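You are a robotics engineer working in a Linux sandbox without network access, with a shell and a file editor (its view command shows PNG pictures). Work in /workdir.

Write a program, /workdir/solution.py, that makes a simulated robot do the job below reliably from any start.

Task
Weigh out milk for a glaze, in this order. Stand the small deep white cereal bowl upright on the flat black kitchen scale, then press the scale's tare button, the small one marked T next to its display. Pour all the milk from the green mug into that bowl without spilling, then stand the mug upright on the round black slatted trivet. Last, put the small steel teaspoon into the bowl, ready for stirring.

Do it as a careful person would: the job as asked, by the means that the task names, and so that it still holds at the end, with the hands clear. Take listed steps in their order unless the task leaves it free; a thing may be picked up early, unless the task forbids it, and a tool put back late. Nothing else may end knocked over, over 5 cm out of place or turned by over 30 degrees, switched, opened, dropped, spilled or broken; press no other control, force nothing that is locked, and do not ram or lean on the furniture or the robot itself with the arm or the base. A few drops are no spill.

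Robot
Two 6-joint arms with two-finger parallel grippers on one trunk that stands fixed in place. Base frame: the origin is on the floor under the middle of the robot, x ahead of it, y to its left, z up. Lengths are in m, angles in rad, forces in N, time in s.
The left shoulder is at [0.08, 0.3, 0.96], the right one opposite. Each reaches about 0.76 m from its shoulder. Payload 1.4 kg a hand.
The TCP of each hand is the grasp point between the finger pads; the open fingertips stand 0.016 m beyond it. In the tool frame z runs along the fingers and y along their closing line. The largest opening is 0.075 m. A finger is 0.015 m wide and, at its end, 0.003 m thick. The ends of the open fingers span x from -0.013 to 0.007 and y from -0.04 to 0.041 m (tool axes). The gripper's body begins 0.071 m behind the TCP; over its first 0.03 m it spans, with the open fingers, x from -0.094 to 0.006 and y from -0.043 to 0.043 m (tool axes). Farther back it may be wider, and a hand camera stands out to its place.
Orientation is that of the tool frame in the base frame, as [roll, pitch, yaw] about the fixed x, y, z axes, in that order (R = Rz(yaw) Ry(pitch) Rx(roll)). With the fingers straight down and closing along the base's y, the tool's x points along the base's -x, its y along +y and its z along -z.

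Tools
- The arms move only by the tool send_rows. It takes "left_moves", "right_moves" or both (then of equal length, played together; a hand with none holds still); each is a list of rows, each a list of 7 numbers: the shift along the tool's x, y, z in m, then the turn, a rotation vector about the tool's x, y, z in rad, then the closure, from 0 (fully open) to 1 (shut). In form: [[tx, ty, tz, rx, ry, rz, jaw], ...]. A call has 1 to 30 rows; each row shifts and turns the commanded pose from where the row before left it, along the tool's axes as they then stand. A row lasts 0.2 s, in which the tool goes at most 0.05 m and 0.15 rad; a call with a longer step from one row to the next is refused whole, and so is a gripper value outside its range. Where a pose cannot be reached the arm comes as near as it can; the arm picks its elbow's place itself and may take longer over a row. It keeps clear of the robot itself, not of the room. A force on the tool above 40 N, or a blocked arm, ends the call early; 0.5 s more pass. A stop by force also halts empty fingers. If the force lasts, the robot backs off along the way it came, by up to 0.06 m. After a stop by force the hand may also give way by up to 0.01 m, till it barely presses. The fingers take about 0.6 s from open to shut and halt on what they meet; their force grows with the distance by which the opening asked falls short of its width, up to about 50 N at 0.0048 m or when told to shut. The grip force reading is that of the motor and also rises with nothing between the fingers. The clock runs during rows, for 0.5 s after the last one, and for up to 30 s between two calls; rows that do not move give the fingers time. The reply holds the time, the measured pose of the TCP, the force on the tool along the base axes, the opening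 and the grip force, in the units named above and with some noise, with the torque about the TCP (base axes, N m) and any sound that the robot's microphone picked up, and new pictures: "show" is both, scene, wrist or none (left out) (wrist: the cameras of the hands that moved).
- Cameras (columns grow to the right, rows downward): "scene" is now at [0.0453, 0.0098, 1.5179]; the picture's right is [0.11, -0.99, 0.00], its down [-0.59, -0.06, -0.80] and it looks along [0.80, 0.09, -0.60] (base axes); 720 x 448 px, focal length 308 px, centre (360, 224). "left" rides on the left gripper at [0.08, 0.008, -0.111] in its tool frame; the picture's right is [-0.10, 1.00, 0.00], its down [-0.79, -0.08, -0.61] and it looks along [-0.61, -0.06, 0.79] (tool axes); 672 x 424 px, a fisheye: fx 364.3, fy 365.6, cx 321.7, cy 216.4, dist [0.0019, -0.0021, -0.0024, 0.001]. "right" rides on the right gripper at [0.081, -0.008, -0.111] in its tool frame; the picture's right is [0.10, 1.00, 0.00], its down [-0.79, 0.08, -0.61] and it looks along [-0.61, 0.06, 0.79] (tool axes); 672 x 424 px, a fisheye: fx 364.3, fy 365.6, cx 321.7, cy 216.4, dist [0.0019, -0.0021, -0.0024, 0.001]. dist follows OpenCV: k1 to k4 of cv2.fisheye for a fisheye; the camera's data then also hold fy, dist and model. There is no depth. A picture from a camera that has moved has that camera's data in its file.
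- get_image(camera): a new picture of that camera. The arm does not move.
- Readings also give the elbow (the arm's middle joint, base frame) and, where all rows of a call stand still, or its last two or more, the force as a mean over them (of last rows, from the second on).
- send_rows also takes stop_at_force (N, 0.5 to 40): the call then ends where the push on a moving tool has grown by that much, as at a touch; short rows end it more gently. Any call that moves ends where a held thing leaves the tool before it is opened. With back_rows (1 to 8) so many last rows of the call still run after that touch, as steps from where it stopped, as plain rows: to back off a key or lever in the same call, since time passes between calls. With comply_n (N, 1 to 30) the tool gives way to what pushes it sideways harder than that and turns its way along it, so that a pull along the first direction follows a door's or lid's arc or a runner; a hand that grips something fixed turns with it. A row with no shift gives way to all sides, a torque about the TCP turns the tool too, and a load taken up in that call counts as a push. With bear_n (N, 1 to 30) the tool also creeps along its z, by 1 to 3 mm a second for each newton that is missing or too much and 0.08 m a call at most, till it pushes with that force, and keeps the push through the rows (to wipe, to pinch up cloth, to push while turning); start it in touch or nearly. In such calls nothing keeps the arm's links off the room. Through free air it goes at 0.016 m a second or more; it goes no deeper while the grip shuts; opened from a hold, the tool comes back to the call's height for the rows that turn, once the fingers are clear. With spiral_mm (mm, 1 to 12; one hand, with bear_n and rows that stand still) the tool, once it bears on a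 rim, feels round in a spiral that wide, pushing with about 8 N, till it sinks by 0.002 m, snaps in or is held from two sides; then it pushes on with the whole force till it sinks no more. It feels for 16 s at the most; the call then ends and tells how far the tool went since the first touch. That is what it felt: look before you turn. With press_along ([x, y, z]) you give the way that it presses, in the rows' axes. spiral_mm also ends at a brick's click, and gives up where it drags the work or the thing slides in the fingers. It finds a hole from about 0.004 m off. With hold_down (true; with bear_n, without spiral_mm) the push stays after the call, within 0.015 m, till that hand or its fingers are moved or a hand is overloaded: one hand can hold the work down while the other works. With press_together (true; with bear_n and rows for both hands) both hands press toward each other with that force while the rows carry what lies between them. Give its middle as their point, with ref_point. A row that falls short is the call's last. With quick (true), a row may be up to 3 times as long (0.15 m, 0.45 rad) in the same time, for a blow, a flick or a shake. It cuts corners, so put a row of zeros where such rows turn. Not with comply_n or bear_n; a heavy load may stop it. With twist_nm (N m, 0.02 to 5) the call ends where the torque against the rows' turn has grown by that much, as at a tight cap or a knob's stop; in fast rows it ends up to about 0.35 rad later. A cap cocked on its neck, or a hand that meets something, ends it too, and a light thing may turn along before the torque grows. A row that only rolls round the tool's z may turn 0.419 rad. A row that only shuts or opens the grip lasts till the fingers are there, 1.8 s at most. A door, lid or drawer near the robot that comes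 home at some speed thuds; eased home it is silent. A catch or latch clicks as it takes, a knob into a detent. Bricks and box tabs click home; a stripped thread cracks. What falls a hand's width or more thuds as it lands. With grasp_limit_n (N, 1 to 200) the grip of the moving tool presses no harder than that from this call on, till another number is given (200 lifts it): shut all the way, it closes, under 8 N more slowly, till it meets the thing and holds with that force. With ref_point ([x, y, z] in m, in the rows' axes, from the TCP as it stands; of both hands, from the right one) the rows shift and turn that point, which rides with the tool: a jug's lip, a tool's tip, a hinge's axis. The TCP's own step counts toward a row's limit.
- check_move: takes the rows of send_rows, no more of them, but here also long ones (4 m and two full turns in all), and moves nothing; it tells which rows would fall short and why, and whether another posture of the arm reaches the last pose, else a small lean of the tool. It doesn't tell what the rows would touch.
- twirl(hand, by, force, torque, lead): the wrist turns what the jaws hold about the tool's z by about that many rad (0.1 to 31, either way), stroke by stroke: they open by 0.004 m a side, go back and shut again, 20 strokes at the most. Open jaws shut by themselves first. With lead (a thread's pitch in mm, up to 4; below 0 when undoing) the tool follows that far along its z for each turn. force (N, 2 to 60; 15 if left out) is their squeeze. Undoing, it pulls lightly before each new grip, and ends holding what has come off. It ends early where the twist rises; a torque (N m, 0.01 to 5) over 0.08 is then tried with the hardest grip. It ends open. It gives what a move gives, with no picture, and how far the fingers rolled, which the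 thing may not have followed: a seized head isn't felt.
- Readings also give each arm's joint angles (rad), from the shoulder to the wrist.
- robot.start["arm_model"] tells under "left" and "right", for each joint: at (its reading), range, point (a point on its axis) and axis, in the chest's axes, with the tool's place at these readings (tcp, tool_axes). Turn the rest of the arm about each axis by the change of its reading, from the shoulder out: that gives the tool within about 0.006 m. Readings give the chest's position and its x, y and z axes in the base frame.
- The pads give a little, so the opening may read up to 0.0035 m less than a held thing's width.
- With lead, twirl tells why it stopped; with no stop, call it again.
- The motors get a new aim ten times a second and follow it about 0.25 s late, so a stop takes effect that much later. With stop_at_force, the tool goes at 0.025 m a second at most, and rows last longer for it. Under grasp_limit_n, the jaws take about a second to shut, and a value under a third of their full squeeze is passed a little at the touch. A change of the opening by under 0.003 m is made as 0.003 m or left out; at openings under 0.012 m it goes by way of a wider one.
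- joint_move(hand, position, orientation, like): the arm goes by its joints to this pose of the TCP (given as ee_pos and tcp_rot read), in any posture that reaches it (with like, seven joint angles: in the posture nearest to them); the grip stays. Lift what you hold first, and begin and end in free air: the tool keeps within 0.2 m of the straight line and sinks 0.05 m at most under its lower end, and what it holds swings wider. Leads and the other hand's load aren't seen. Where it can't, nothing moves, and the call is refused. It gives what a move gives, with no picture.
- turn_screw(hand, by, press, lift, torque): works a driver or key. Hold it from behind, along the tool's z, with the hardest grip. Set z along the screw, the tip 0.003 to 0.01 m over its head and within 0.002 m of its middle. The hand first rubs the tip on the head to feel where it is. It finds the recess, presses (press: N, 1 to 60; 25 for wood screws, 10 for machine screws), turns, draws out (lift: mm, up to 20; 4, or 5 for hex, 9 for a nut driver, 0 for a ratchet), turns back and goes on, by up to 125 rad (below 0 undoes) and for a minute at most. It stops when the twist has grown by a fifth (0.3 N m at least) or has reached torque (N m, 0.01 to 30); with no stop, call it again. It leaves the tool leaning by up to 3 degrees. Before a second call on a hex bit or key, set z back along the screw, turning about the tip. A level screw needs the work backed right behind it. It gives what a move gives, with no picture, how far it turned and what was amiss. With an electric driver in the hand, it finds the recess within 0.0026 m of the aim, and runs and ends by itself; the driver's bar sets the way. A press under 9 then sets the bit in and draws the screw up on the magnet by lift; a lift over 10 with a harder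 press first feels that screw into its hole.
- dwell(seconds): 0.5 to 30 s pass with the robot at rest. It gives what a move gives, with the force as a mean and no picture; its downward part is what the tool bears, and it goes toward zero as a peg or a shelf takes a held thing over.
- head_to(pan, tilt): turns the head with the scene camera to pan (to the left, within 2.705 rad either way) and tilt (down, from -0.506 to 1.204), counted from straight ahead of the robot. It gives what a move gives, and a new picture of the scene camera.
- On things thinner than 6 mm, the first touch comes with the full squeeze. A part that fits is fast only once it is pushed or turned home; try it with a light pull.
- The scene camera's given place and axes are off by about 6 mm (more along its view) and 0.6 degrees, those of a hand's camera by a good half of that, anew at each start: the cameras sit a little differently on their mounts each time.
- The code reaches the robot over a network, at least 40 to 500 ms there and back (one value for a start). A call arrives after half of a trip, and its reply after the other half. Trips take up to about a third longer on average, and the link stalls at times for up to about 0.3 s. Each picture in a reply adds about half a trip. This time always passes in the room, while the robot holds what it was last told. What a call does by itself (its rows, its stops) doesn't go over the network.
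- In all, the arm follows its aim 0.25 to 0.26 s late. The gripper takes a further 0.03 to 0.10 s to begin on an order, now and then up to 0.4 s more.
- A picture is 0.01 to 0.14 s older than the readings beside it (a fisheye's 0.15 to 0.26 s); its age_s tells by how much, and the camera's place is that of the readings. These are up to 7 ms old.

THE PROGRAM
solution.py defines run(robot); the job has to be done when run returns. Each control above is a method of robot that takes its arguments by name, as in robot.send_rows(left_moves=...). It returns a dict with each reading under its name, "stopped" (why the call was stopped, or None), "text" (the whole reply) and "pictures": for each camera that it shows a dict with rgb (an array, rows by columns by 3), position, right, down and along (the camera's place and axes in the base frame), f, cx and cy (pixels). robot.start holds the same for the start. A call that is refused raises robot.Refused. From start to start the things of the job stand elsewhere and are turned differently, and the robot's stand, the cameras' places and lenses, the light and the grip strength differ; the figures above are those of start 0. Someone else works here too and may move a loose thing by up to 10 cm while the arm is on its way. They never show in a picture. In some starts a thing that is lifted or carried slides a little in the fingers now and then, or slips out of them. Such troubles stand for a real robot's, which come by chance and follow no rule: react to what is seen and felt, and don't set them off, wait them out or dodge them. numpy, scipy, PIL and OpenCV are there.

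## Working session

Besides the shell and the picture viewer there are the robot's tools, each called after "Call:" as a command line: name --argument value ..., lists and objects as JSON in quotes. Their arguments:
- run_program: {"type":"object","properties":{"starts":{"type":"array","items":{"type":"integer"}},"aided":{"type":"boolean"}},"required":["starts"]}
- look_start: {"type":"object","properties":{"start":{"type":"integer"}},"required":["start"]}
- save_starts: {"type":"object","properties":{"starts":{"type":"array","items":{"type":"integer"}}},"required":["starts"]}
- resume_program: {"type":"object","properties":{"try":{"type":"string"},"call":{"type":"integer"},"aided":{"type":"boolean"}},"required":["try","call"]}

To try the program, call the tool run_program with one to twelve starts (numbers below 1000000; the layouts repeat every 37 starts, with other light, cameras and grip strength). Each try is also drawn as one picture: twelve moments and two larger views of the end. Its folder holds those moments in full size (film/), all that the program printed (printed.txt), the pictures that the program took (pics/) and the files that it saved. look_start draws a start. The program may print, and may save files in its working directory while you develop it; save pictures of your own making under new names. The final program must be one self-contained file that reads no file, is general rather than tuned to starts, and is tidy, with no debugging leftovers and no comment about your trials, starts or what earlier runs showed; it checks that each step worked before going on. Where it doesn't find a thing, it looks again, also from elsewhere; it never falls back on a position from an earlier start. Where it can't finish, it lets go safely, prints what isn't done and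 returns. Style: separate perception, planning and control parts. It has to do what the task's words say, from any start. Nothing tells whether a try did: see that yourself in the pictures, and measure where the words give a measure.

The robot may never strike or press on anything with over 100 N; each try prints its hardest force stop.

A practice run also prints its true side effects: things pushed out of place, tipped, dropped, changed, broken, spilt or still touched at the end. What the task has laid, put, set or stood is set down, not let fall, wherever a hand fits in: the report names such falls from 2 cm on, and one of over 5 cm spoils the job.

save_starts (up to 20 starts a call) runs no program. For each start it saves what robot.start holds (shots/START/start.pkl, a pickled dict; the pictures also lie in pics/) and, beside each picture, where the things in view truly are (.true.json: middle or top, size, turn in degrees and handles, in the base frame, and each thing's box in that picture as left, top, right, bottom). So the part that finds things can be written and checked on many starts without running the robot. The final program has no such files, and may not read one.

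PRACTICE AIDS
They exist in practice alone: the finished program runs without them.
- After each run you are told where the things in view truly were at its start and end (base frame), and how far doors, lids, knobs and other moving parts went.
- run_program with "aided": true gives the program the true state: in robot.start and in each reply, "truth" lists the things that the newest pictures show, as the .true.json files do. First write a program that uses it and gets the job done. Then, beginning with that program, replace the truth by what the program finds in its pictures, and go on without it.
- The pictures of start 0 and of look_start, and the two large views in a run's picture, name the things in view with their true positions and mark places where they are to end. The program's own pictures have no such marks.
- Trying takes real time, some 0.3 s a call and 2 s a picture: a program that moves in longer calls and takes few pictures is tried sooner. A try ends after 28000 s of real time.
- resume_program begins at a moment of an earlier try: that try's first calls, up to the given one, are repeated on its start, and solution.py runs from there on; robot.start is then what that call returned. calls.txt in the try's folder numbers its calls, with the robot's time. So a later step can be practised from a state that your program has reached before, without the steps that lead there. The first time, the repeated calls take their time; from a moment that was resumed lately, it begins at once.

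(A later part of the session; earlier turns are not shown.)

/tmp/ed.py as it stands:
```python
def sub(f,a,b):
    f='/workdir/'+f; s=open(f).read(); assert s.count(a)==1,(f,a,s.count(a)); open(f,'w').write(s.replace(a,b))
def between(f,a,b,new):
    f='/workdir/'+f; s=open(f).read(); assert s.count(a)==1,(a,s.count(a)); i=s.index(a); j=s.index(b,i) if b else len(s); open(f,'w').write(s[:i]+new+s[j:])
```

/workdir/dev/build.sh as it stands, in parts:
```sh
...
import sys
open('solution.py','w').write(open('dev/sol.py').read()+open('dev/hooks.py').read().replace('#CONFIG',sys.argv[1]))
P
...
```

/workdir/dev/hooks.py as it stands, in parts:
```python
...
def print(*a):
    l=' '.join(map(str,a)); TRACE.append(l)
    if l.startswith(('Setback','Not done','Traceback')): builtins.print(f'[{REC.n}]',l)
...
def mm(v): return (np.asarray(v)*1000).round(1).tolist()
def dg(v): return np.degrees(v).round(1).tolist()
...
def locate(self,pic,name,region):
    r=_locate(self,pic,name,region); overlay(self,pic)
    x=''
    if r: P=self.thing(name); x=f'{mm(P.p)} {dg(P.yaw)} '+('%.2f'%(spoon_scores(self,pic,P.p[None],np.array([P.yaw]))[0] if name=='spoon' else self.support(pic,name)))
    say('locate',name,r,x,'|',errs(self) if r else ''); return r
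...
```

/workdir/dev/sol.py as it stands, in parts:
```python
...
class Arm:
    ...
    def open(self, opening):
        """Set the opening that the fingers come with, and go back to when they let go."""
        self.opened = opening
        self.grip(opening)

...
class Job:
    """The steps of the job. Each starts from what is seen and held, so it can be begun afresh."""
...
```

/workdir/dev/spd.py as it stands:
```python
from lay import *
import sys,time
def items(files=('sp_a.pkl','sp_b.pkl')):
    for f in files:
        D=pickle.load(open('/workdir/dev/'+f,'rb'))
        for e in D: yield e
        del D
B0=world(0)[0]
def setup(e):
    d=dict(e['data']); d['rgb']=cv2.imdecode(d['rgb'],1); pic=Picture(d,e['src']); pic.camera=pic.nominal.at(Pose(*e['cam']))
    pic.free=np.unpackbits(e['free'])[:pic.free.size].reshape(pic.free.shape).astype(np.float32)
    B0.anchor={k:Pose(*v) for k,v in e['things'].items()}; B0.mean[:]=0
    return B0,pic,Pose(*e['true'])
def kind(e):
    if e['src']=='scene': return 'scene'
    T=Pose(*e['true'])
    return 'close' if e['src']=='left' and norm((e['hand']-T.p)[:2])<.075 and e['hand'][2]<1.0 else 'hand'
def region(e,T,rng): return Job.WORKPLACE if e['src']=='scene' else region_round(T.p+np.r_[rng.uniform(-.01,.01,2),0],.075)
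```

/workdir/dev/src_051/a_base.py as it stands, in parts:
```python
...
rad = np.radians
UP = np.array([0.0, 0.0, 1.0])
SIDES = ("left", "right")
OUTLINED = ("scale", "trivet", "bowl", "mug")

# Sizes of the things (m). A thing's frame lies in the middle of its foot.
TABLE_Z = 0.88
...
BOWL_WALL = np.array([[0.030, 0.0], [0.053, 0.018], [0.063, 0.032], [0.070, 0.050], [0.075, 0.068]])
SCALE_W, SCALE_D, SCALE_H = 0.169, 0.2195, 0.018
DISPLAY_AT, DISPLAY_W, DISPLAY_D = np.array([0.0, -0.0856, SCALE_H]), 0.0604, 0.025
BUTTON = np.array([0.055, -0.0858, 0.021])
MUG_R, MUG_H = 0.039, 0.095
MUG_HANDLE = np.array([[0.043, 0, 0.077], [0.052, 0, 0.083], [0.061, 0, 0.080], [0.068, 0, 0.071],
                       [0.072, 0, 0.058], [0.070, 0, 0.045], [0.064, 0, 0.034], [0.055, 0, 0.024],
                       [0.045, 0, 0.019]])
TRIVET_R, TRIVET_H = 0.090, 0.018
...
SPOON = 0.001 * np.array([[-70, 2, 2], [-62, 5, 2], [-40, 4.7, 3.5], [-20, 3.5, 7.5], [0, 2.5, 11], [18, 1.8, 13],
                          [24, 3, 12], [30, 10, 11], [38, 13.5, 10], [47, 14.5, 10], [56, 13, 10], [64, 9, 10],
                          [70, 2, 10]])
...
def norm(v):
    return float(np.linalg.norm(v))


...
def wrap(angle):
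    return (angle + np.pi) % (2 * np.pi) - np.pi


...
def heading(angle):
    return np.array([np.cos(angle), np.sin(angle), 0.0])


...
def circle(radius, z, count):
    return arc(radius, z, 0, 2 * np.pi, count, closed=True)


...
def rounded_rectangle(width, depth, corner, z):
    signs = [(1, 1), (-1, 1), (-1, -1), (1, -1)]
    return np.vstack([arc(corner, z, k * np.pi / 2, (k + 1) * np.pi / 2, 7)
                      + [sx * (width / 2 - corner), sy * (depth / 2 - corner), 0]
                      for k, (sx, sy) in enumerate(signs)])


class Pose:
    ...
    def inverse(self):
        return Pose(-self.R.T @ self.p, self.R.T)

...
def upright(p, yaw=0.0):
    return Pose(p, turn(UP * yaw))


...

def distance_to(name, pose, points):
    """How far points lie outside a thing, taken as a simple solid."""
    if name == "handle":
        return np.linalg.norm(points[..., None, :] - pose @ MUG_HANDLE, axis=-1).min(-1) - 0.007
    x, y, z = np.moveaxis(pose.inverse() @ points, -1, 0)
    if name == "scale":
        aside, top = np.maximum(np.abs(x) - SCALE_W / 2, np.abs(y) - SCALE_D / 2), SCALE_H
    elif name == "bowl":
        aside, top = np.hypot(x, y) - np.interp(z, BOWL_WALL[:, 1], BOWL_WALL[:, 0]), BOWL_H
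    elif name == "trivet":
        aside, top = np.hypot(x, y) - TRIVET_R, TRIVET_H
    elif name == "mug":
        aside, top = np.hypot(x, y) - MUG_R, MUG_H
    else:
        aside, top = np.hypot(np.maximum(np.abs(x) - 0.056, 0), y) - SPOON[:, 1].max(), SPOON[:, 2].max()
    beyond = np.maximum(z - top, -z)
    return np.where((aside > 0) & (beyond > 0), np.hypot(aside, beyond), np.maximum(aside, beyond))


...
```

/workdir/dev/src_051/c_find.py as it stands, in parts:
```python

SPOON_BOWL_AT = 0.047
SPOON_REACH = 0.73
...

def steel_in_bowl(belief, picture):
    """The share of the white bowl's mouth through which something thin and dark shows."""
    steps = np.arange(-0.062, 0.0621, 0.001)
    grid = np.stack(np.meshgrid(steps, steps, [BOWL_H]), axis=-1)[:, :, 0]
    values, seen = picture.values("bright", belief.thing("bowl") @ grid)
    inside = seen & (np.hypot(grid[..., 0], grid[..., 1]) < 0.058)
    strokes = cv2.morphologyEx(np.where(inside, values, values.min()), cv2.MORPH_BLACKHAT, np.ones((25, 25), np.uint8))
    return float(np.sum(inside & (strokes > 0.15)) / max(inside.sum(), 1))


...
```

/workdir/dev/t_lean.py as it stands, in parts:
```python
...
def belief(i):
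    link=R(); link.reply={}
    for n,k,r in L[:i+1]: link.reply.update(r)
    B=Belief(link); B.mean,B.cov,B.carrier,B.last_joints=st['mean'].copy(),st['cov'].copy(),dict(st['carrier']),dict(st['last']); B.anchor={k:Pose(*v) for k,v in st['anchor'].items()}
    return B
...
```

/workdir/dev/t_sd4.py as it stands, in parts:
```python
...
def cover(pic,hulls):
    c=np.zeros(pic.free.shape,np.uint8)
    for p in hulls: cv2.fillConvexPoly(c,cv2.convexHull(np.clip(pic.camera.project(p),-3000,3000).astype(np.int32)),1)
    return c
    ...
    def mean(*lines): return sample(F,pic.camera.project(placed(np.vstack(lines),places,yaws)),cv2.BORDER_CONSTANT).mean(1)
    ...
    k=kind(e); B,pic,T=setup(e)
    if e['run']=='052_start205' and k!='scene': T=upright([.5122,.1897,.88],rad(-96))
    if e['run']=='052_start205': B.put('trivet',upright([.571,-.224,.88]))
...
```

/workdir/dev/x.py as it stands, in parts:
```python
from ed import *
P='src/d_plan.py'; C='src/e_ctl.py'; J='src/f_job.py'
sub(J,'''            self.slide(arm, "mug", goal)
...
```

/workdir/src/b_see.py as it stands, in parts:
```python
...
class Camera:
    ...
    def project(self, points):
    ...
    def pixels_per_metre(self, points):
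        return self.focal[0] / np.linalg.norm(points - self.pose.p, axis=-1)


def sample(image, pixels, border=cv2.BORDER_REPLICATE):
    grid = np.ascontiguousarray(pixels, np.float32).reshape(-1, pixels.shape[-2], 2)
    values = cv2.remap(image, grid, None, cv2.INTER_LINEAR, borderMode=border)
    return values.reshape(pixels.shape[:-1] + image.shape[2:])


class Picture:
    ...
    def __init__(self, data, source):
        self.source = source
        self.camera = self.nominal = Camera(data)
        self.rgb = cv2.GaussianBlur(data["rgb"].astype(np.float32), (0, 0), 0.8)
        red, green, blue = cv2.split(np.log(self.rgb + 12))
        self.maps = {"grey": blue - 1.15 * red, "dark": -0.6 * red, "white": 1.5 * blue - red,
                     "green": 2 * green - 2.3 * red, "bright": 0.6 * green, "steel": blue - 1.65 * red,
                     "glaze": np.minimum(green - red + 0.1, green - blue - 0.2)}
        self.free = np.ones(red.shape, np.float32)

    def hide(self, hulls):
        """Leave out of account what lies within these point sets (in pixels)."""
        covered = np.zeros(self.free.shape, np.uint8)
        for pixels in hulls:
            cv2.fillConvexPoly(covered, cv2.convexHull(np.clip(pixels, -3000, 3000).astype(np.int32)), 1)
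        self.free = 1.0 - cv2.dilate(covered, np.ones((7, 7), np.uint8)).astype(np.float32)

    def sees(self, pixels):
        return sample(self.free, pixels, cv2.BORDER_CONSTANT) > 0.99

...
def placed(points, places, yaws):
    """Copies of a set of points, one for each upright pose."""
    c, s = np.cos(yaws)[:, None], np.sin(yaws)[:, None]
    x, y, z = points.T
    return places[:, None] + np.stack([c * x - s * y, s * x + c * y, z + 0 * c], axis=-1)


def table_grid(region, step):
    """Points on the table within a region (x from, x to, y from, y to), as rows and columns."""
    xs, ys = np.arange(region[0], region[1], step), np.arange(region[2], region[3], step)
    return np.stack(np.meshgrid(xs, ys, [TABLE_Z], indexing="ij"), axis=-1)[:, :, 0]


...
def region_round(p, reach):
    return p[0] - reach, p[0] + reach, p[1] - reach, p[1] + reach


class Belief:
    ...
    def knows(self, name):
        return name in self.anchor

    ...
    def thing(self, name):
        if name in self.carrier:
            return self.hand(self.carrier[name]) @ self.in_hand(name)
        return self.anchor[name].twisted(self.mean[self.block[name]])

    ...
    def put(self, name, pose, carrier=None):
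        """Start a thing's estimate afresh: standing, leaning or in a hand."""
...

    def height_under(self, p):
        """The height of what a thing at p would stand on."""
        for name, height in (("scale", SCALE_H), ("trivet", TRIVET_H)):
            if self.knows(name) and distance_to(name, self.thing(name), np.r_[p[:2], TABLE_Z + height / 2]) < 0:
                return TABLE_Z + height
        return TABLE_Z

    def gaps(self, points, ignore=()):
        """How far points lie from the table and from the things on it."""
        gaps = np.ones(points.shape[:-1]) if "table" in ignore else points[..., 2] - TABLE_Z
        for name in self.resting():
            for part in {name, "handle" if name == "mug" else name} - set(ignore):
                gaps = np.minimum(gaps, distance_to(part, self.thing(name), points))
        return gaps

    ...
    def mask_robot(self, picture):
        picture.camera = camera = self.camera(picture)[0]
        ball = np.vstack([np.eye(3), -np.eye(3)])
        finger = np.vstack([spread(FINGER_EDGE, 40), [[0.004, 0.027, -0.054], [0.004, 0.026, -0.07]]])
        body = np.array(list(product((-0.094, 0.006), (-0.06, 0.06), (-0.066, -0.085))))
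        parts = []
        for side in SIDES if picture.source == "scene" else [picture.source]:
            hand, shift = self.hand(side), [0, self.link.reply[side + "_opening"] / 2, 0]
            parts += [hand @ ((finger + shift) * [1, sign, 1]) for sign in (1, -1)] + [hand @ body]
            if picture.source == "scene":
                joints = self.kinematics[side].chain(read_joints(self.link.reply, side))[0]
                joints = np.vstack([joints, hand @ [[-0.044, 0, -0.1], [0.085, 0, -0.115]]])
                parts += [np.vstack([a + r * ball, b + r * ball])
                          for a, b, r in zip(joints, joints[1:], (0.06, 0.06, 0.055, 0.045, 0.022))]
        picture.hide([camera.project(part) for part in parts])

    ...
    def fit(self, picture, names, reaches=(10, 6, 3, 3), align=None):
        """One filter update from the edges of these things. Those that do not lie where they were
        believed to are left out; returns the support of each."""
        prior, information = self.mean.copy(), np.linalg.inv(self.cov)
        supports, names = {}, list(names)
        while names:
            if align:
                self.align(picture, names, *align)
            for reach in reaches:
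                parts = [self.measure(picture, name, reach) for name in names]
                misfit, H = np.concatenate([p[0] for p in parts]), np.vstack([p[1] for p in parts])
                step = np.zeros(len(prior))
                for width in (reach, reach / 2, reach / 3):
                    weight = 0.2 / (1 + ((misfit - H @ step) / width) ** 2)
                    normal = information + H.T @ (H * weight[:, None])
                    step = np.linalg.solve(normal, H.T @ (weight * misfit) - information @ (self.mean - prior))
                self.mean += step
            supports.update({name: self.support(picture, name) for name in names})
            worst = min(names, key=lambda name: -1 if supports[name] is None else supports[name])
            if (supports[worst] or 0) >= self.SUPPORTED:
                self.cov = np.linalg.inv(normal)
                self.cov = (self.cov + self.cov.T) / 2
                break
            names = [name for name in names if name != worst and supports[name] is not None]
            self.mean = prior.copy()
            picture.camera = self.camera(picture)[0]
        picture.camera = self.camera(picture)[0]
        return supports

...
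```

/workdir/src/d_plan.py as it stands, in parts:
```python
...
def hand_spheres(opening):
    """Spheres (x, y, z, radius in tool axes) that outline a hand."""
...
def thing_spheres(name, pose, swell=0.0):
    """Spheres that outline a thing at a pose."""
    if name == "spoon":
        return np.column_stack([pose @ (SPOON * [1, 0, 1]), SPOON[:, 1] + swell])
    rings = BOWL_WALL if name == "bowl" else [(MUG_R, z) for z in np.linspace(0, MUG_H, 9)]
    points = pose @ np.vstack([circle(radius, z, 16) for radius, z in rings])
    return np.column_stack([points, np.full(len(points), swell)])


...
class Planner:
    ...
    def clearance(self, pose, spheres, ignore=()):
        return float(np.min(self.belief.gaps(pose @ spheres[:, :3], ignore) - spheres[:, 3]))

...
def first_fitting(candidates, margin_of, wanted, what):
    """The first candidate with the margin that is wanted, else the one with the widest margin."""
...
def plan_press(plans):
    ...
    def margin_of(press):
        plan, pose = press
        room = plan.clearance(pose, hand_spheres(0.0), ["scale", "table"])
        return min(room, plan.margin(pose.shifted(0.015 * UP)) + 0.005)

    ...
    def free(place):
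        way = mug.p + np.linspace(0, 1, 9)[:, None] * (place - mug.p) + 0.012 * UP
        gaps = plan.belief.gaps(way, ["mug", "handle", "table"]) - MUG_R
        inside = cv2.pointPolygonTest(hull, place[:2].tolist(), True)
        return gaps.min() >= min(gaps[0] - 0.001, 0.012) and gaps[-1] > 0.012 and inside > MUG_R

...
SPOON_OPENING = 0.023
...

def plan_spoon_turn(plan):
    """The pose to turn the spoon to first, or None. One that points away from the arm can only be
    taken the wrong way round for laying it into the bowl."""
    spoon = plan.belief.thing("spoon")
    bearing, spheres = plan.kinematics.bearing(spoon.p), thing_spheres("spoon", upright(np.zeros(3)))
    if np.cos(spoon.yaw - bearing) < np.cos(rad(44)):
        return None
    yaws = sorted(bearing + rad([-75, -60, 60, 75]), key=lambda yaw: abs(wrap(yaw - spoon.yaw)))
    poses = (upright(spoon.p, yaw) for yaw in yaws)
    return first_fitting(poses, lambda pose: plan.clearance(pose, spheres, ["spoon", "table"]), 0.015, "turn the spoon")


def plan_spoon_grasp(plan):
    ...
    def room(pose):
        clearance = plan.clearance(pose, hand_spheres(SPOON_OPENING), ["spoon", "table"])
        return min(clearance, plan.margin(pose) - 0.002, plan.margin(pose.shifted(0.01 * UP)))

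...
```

```bash
cd /workdir/dev; python - <<'P'
from ed import *
# geometry
sub('src/a_base.py','''BUTTON = np.array([0.055, -0.0858, 0.021])
''','''BUTTON, BUTTON_R = np.array([0.055, -0.0858, 0.021]), 0.008
''')
sub('src/a_base.py','''def distance_to(name, pose, points):
    """How far points lie outside a thing, taken as a simple solid."""
    if name == "handle":
        return np.linalg.norm(points[..., None, :] - pose @ MUG_HANDLE, axis=-1).min(-1) - 0.007
''','''def skin(name):
    """Points all over the outside of a round thing, in its own frame."""
    rings = {"bowl": BOWL_WALL, "mug": [(MUG_R, z) for z in np.linspace(0, MUG_H, 9)],
             "trivet": [(TRIVET_R, 0.0), (TRIVET_R, TRIVET_H)]}[name]
    return np.vstack([circle(radius, z, 16) for radius, z in rings])


def distance_to(name, pose, points):
    """How far points lie outside a thing or a part of one, taken as a simple solid."""
    if name == "handle":
        return np.linalg.norm(points[..., None, :] - pose @ MUG_HANDLE, axis=-1).min(-1) - 0.007
    if name == "button":
        return np.linalg.norm(points - pose @ BUTTON, axis=-1) - BUTTON_R
''')
sub('src/a_base.py','''OUTLINED = ("scale", "trivet", "bowl", "mug")
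''','''OUTLINED = ("scale", "trivet", "bowl", "mug")
PARTS = {"mug": ["handle"], "scale": ["button"]}
''')
sub('src/d_plan.py','''    rings = BOWL_WALL if name == "bowl" else [(MUG_R, z) for z in np.linspace(0, MUG_H, 9)]
    points = pose @ np.vstack([circle(radius, z, 16) for radius, z in rings])
''','''    points = pose @ skin(name)
''')
sub('src/d_plan.py','''hand_spheres(0.0), ["scale", "table"])''','''hand_spheres(0.0), ["button", "scale", "table"])''')
# perception
sub('src/b_see.py','''"steel": blue - 1.65 * red''','''"steel": blue - 1.55 * red''')
between('src/b_see.py','    def hide(self, hulls):','    def sees(self','''    def covered(self, solids):
        """Which pixels these solids cover. Each is the convex hull of some points."""
        mask = np.zeros(self.free.shape, np.uint8)
        for pixels in map(self.camera.project, solids):
            cv2.fillConvexPoly(mask, cv2.convexHull(np.clip(pixels, -3000, 3000).astype(np.int32)), 1)
        return mask

    def hide(self, solids):
        """Leave out of account what these solids cover."""
        self.free = 1.0 - cv2.dilate(self.covered(solids), np.ones((7, 7), np.uint8)).astype(np.float32)

''')
sub('src/b_see.py','''        picture.camera = camera = self.camera(picture)[0]
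        ball =''','''        picture.camera = self.camera(picture)[0]
        ball =''')
sub('src/b_see.py','''        picture.hide([camera.project(part) for part in parts])''','''        picture.hide(parts)''')
between('src/b_see.py','    def height_under(self, p):','    def gaps(self','''    def height_under(self, points):
        """The height of what things at these points would stand on."""
        heights = np.full(points.shape[:-1], TABLE_Z)
        for name, height in (("scale", SCALE_H), ("trivet", TRIVET_H)):
            if self.knows(name):
                inside = distance_to(name, self.thing(name), points * [1, 1, 0] + (TABLE_Z + height / 2) * UP) < 0
                heights = np.where(inside, TABLE_Z + height, heights)
        return heights

''')
sub('src/b_see.py','''{name, "handle" if name == "mug" else name} - set(ignore)''','''{name, *PARTS.get(name, [])} - set(ignore)''')
between('src/c_find.py','SPOON_BOWL_AT = 0.047','def steel_in_bowl','''SCOOP_AT = 0.047
SPOON_REACH = 0.73
SPOON_SCORE = 0.5


def spoon_maps(belief, picture, near):
    """Two maps of what is no wider than the spoon and stands out, as steel from the wood or as bright from
    the scale's plate. The second leaves out the display, which speaks neither for a spoon nor against one."""
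    box = np.ones((int(0.034 * picture.camera.pixels_per_metre(near)) | 1,) * 2, np.uint8)
    on_wood, on_plate = (cv2.morphologyEx(picture.maps[kind], cv2.MORPH_TOPHAT, box) for kind in ("steel", "bright"))
    scales = [belief.thing("scale")] if belief.knows("scale") else []
    plate = picture.covered(pose @ rounded_rectangle(SCALE_W, SCALE_D, 0.019, SCALE_H) for pose in scales)
    face = rounded_rectangle(DISPLAY_W + 0.004, DISPLAY_D + 0.004, 0.001, 0.0) + DISPLAY_AT
    display = picture.covered(pose @ face for pose in scales)
    things = picture.covered(belief.thing(name) @ (1.04 * skin(name)) for name in ("trivet", "bowl", "mug")
                             if belief.knows(name))
    narrow = np.clip((np.where(plate, on_plate, on_wood) - 0.1) / 0.19, 0, 1) * picture.free * (1 - things)
    return narrow, narrow * (1 - display)


def spoon_scores(maps, camera, places, yaws):
    """For each pose, how well both the handle and the scoop are filled, with nothing round them."""
    gap = max(0.005, 3.5 / camera.pixels_per_metre(places.mean(0)))

    def lines(x, shares, wider=0.0):
        half, z = np.interp(x, SPOON[:, 0], SPOON[:, 1]), np.interp(x, SPOON[:, 0], SPOON[:, 2])
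        return np.vstack([np.column_stack([x, share * (half + wider), z]) for share in shares])

    def filled(image, *points):
        return sample(image, camera.project(placed(np.vstack(points), places, yaws)), cv2.BORDER_CONSTANT).mean(1)

    inside, outside = maps
    stem, scoop, beyond = np.linspace(-0.067, 0.02, 14), np.linspace(0.034, 0.062, 6), np.linspace(0.07, 0.085, 4) + gap
    handle = (filled(inside, lines(stem, (-0.5, 0, 0.5))) - 0.4 * filled(outside, lines(-beyond, [0]))
              - 1.5 * filled(outside, lines(stem[:-1], (-1, 1), gap), lines(stem[:-1], (-1, 1), gap + 0.005)))
    head = (filled(inside, lines(scoop, (-0.9, -0.4, 0.4, 0.9)))
            - 1.5 * filled(outside, lines(scoop, (-1, 1), gap), lines(beyond, [0])))
    return 0.7 * np.minimum(handle, head) + 0.15 * (handle + head)


def find_spoon(belief, picture, region):
    """The pose of the teaspoon whose scoop lies within a region, or None. Round patches suggest where the
    scoop is. What lies far beyond the arm's reach does not count."""
    camera, grid = picture.camera, table_grid(region, 0.003)
    grid[..., 2] = belief.height_under(grid)
    maps = spoon_maps(belief, picture, grid.mean((0, 1)))
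    narrow = sample(maps[0], camera.project(grid + 0.01 * UP), cv2.BORDER_CONSTANT)
    patches = cv2.GaussianBlur(narrow, (0, 0), 2.5) - cv2.GaussianBlur(narrow, (0, 0), 7)
    peaks = (patches == cv2.dilate(patches, np.ones((5, 5)))) & (patches > 0.1) & (grid[..., 0] < SPOON_REACH + SCOOP_AT)
    centres = grid[peaks][np.argsort(-patches[peaks])]

    def best_near(guess, step, yaw_step, yaw_count):
        _, centre, yaw = guess
        steps = np.array(list(product(range(-2, 3), range(-2, 3), range(-yaw_count, yaw_count + 1))))
        yaws, centres = yaw + yaw_step * steps[:, 2], centre + step * steps * [1, 1, 0]
        places = centres - SCOOP_AT * np.column_stack([np.cos(yaws), np.sin(yaws), 0 * yaws])
        scores = spoon_scores(maps, camera, places, yaws) - (places[:, 0] > SPOON_REACH)
        k = np.argmax(scores)
        return scores[k], centres[k], yaws[k]

    guesses = [best_near((0.0, centre, 0.0), 0.004, rad(4), 45) for centre in centres[:25]]
    guesses = [best_near(best_near(guess, 0.002, rad(1.5), 4), 0.0007, rad(0.5), 3)
               for guess in sorted(guesses, key=lambda guess: -guess[0])[:5]]
    score, centre, yaw = max(guesses, key=lambda guess: guess[0], default=(0.0, None, None))
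    if score < SPOON_SCORE:
        return None
    middle = centre - SCOOP_AT * heading(yaw)
    return upright(np.r_[middle[:2], belief.height_under(middle)], yaw)


''')
# planning
sub('src/d_plan.py','''def plan_spoon_turn(plan):''','''def spoon_and_ground(belief):
    """The spoon and what it lies on: the table, or the scale if it has fallen there."""
    return ["spoon", "table", "scale"] if belief.thing("spoon").p[2] > TABLE_Z + SCALE_H / 2 else ["spoon", "table"]


def plan_spoon_turn(plan):''')
sub('src/d_plan.py','''    poses = (upright(spoon.p, yaw) for yaw in yaws)
    return first_fitting(poses, lambda pose: plan.clearance(pose, spheres, ["spoon", "table"]), 0.015, "turn the spoon")''','''    poses, ignored = (upright(spoon.p, yaw) for yaw in yaws), spoon_and_ground(plan.belief)
    return first_fitting(poses, lambda pose: plan.clearance(pose, spheres, ignored), 0.015, "turn the spoon")''')
sub('src/d_plan.py','''hand_spheres(SPOON_OPENING), ["spoon", "table"])''','''hand_spheres(SPOON_OPENING), spoon_and_ground(plan.belief))''')
s=open('hooks.py').read()
s=s.replace("'%.2f'%(spoon_scores(self,pic,P.p[None],np.array([P.yaw]))[0] if","'%.2f'%(spoon_scores(spoon_maps(self,pic,P.p),pic.camera,P.p[None],np.array([P.yaw]))[0] if"); open('hooks.py','w').write(s)
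P
bash mk.sh; cat > t_sd5.py <<'P'
from spd import *
from collections import Counter
rng=np.random.default_rng(0); C=Counter(); S={}; E={}; t0=time.time()
for n,e in enumerate(items(sys.argv[2:])):
    k=kind(e)
    if k!='close' and n%int(sys.argv[1]): continue
    B,pic,T=setup(e)
    if e['run']=='052_start205':
        B.put('trivet',upright([.571,-.224,.88]))
        if k!='scene': T=upright([.5122,.1897,.88],rad(-96))
    if T.p[2]>.89: k+='S'
    p=find_spoon(B,pic,Job.WORKPLACE if 'scene' in k else region_round(T.p,.16))
    r='none' if p is None else 'far' if norm((p.p-T.p)[:2])>.04 else 'flip' if abs(wrap(p.yaw-T.yaw))>1.5 else 'ok' if norm((p.p-T.p)[:2])<.015 and abs(wrap(p.yaw-T.yaw))<.12 else 'off'
    C[k,r]+=1
    if r=='ok': S.setdefault(k,[]).append(spoon_scores(spoon_maps(B,pic,p.p),pic.camera,p.p[None],np.array([p.yaw]))[0]); E.setdefault(k,[]).append([*(T.inverse()@p.p)[:2]*1e3,dg(wrap(p.yaw-T.yaw))])
    elif k!='hand': print(k,e['run'],e['i'],r,e['tilt'],p and (mm(p.p),dg(p.yaw)),mm(T.p),dg(T.yaw))
print(sorted(C.items())); print({k:np.percentile(v,[0,5,50,95]).round(2) for k,v in S.items()}); print({k:(np.mean(v,0).round(1),np.std(v,0).round(1)) for k,v in E.items()},time.time()-t0)
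P
export OMP_NUM_THREADS=1; (timeout 570 python t_sd5.py 1 sp_c.pkl sp_a.pkl > /tmp/a.txt 2>&1 &); timeout 570 python t_sd5.py 1 sp_b.pkl; sleep 5; cat /tmp/a.txt
```

```text
scene 046_start57 120 far 0 (array([588.5, 135.2, 898. ]), np.float64(98.0)) [512. 322. 880.] -98.0
scene 046_start57 121 far 0 (array([588.1, 135.1, 898. ]), np.float64(97.5)) [512. 322. 880.] -98.0
scene 050_start72 21 far 13 (array([607.4, 140.9, 898. ]), np.float64(77.0)) [545. 268. 877.] 1.0
[(('close', 'ok'), 29), (('hand', 'far'), 34), (('hand', 'none'), 26), (('hand', 'off'), 8), (('hand', 'ok'), 105), (('scene', 'far'), 3), (('scene', 'ok'), 373)]
{'scene': array([0.58, 0.65, 0.9 , 0.98]), 'hand': array([0.52, 0.57, 0.78, 0.92]), 'close': array([0.68, 0.68, 0.8 , 0.95])}
{'scene': (array([ 0.6, -1. ,  0.2]), array([3.5, 3.7, 1. ])), 'hand': (array([ 1.1, -1.2, -0.5]), array([6. , 3.6, 1.8])), 'close': (array([-0.2, -1.8, -0.2]), array([3. , 2.6, 0.8]))} 162.42602467536926
sceneS 052_start207 223 off 0 (array([568.8,   4.3, 898. ]), np.float64(130.5)) [567.  10. 898.] 119.0
sceneS 052_start207 233 off 0 (array([569.2,   4. , 898. ]), np.float64(130.0)) [567.  10. 898.] 119.0
closeS 052_start207 239 none 0 None [567.  10. 898.] 119.0
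sceneS 052_start207 249 off 0 (array([569.2,   4. , 898. ]), np.float64(130.0)) [567.  10. 898.] 119.0
sceneS 052_start207 258 off 0 (array([569.2,   4. , 898. ]), np.float64(130.0)) [567.  10. 898.] 119.0
closeS 052_start207 267 flip 0 (array([564.4,  22.6, 898. ]), np.float64(-52.5)) [567.  10. 898.] 119.0
sceneS 052_start207 274 off 0 (array([569.2,   4. , 898. ]), np.float64(130.0)) [567.  10. 898.] 119.0
sceneS 052_start207 283 off 0 (array([569.2,   4. , 898. ]), np.float64(130.0)) [567.  10. 898.] 119.0
scene 039_start15 61 far 176 (array([590.8, 113.7, 898. ]), np.float64(74.5)) [599. 225. 877.] 63.0
scene 039_start15 68 far 176 (array([591.1, 113.6, 898. ]), np.float64(75.0)) [599. 225. 877.] 63.0
scene 039_start15 69 far 176 (array([591.1, 113.6, 898. ]), np.float64(75.0)) [599. 225. 877.] 63.0
scene 039_start15 70 far 176 (array([590.7, 113.9, 898. ]), np.float64(73.5)) [599. 225. 877.] 63.0
scene 040_start17 5 far 0 (array([587.5, 172.1, 898. ]), np.float64(97.5)) [554. 403. 880.] -92.0
scene 041_start10 18 off 0 (array([487.8, 191.3, 880. ]), np.float64(91.0)) [498. 180. 880.] 90.0
scene 041_start36 51 far 176 (array([641.7, -34.2, 898. ]), np.float64(94.5)) [756. 233. 877.] 169.0
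scene 041_start36 58 far 176 (array([641.9, -33.5, 898. ]), np.float64(95.5)) [756. 233. 877.] 169.0
scene 041_start36 66 none 176 None [756. 233. 877.] 169.0
scene 041_start36 73 far 176 (array([641.9, -26.8, 898. ]), np.float64(95.5)) [756. 233. 877.] 169.0
scene 041_start36 81 far 176 (array([641.6, -26.7, 898. ]), np.float64(96.0)) [756. 233. 877.] 169.0
scene 041_start36 82 far 176 (array([641.9, -26.8, 898. ]), np.float64(95.5)) [756. 233. 877.] 169.0
scene 043_start43 34 off 0 (array([562. , 206.4, 880. ]), np.float64(94.0)) [555. 220. 880.] 95.0
scene 043_start43 51 off 0 (array([564. , 206.4, 880. ]), np.float64(94.5)) [555. 220. 880.] 95.0
[(('close', 'ok'), 48), (('closeS', 'flip'), 1), (('closeS', 'none'), 1), (('hand', 'far'), 25), (('hand', 'none'), 33), (('hand', 'off'), 6), (('hand', 'ok'), 66), (('scene', 'far'), 10), (('scene', 'none'), 1), (('scene', 'off'), 3), (('scene', 'ok'), 310), (('sceneS', 'off'), 6)]
{'close': array([0.6 , 0.67, 0.83, 0.96]), 'scene': array([0.51, 0.57, 0.9 , 0.98]), 'hand': array([0.5 , 0.53, 0.77, 0.9 ])}
{'close': (array([ 0.6,  0.3, -0.1]), array([4.9, 3.6, 0.9])), 'scene': (array([ 1.5,  0.3, -0.1]), array([4. , 4.4, 1.1])), 'hand': (array([ 0.5, -0.7, -0.5]), array([6.1, 4.3, 1.5]))} 139.81760334968567
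```

```bash
cd /workdir; ls; ls dev src; wc -l src/*.py; cat dev/mk.sh dev/build.sh
```

```text
__pycache__
ck
dev
pics
runs
shots
solution.py
src
start0
dev:
__pycache__
ba.py
build.sh
calib.py
calls.py
ck.py
ed.py
ends.py
errm.py
exp.py
fing.py
h.py
harn.py
hold.py
hooks.py
kin.py
lay.py
mk.sh
mk_sp.py
mk_sp2.py
mont.py
ortho.py
p_block.py
p_spoon.py
p_strength.py
p_touch.py
p_turn.py
p_wall.py
pics.py
pourtest.py
pr.sh
showcmd.py
sol.py
sol_old.py
solution_018.py
solution_028.py
sp_a.pkl
sp_b.pkl
sp_c.pkl
sp_s.pkl
spd.py
spoonshape.py
src_018
src_028
src_036
src_041
src_046
src_048
src_051
src_old
t_205.py
t_age.py
t_bias.py
t_block.py
t_block2.py
t_bowl.py
t_cam.py
t_disp.py
t_drop.py
t_fing.py
t_first.py
t_g.py
t_gain.py
t_gain2.py
t_gain3.py
t_gain4.py
t_gain5.py
t_gain6.py
t_gain7.py
t_hand.py
t_in.py
t_j.py
t_j2.py
t_lag.py
t_lean.py
t_moves.py
t_mugs.py
t_plan.py
t_plan6.py
t_pour.py
t_q4.py
t_q4b.py
t_rest.py
t_rest2.py
t_rim.py
t_scene.py
t_sd0.py
t_sd1.py
t_sd2.py
t_sd3.py
t_sd4.py
t_sd5.py
t_slide.py
t_sp0.py
t_sp2.py
t_sp3.py
t_sp4.py
t_spg.py
t_spg2.py
t_spg3.py
t_spoon.py
t_spv.py
t_stops.py
t_str.py
t_view.py
tab.py
vis.py
x.py

src:
a_base.py
b_see.py
c_find.py
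d_plan.py
e_ctl.py
f_job.py
  275 src/a_base.py
  530 src/b_see.py
  117 src/c_find.py
  450 src/d_plan.py
  190 src/e_ctl.py
  426 src/f_job.py
 1988 total
#!/bin/bash
cd /workdir; cat src/[a-z]_*.py > dev/sol.py
#!/bin/bash
# usage: build.sh ['python config line']
cd /workdir; bash dev/mk.sh; python - "$1" <<'P'
import sys
open('solution.py','w').write(open('dev/sol.py').read()+open('dev/hooks.py').read().replace('#CONFIG',sys.argv[1]))
P
python -m py_compile solution.py && python -m pyflakes dev/sol.py 2>/dev/null; true
```

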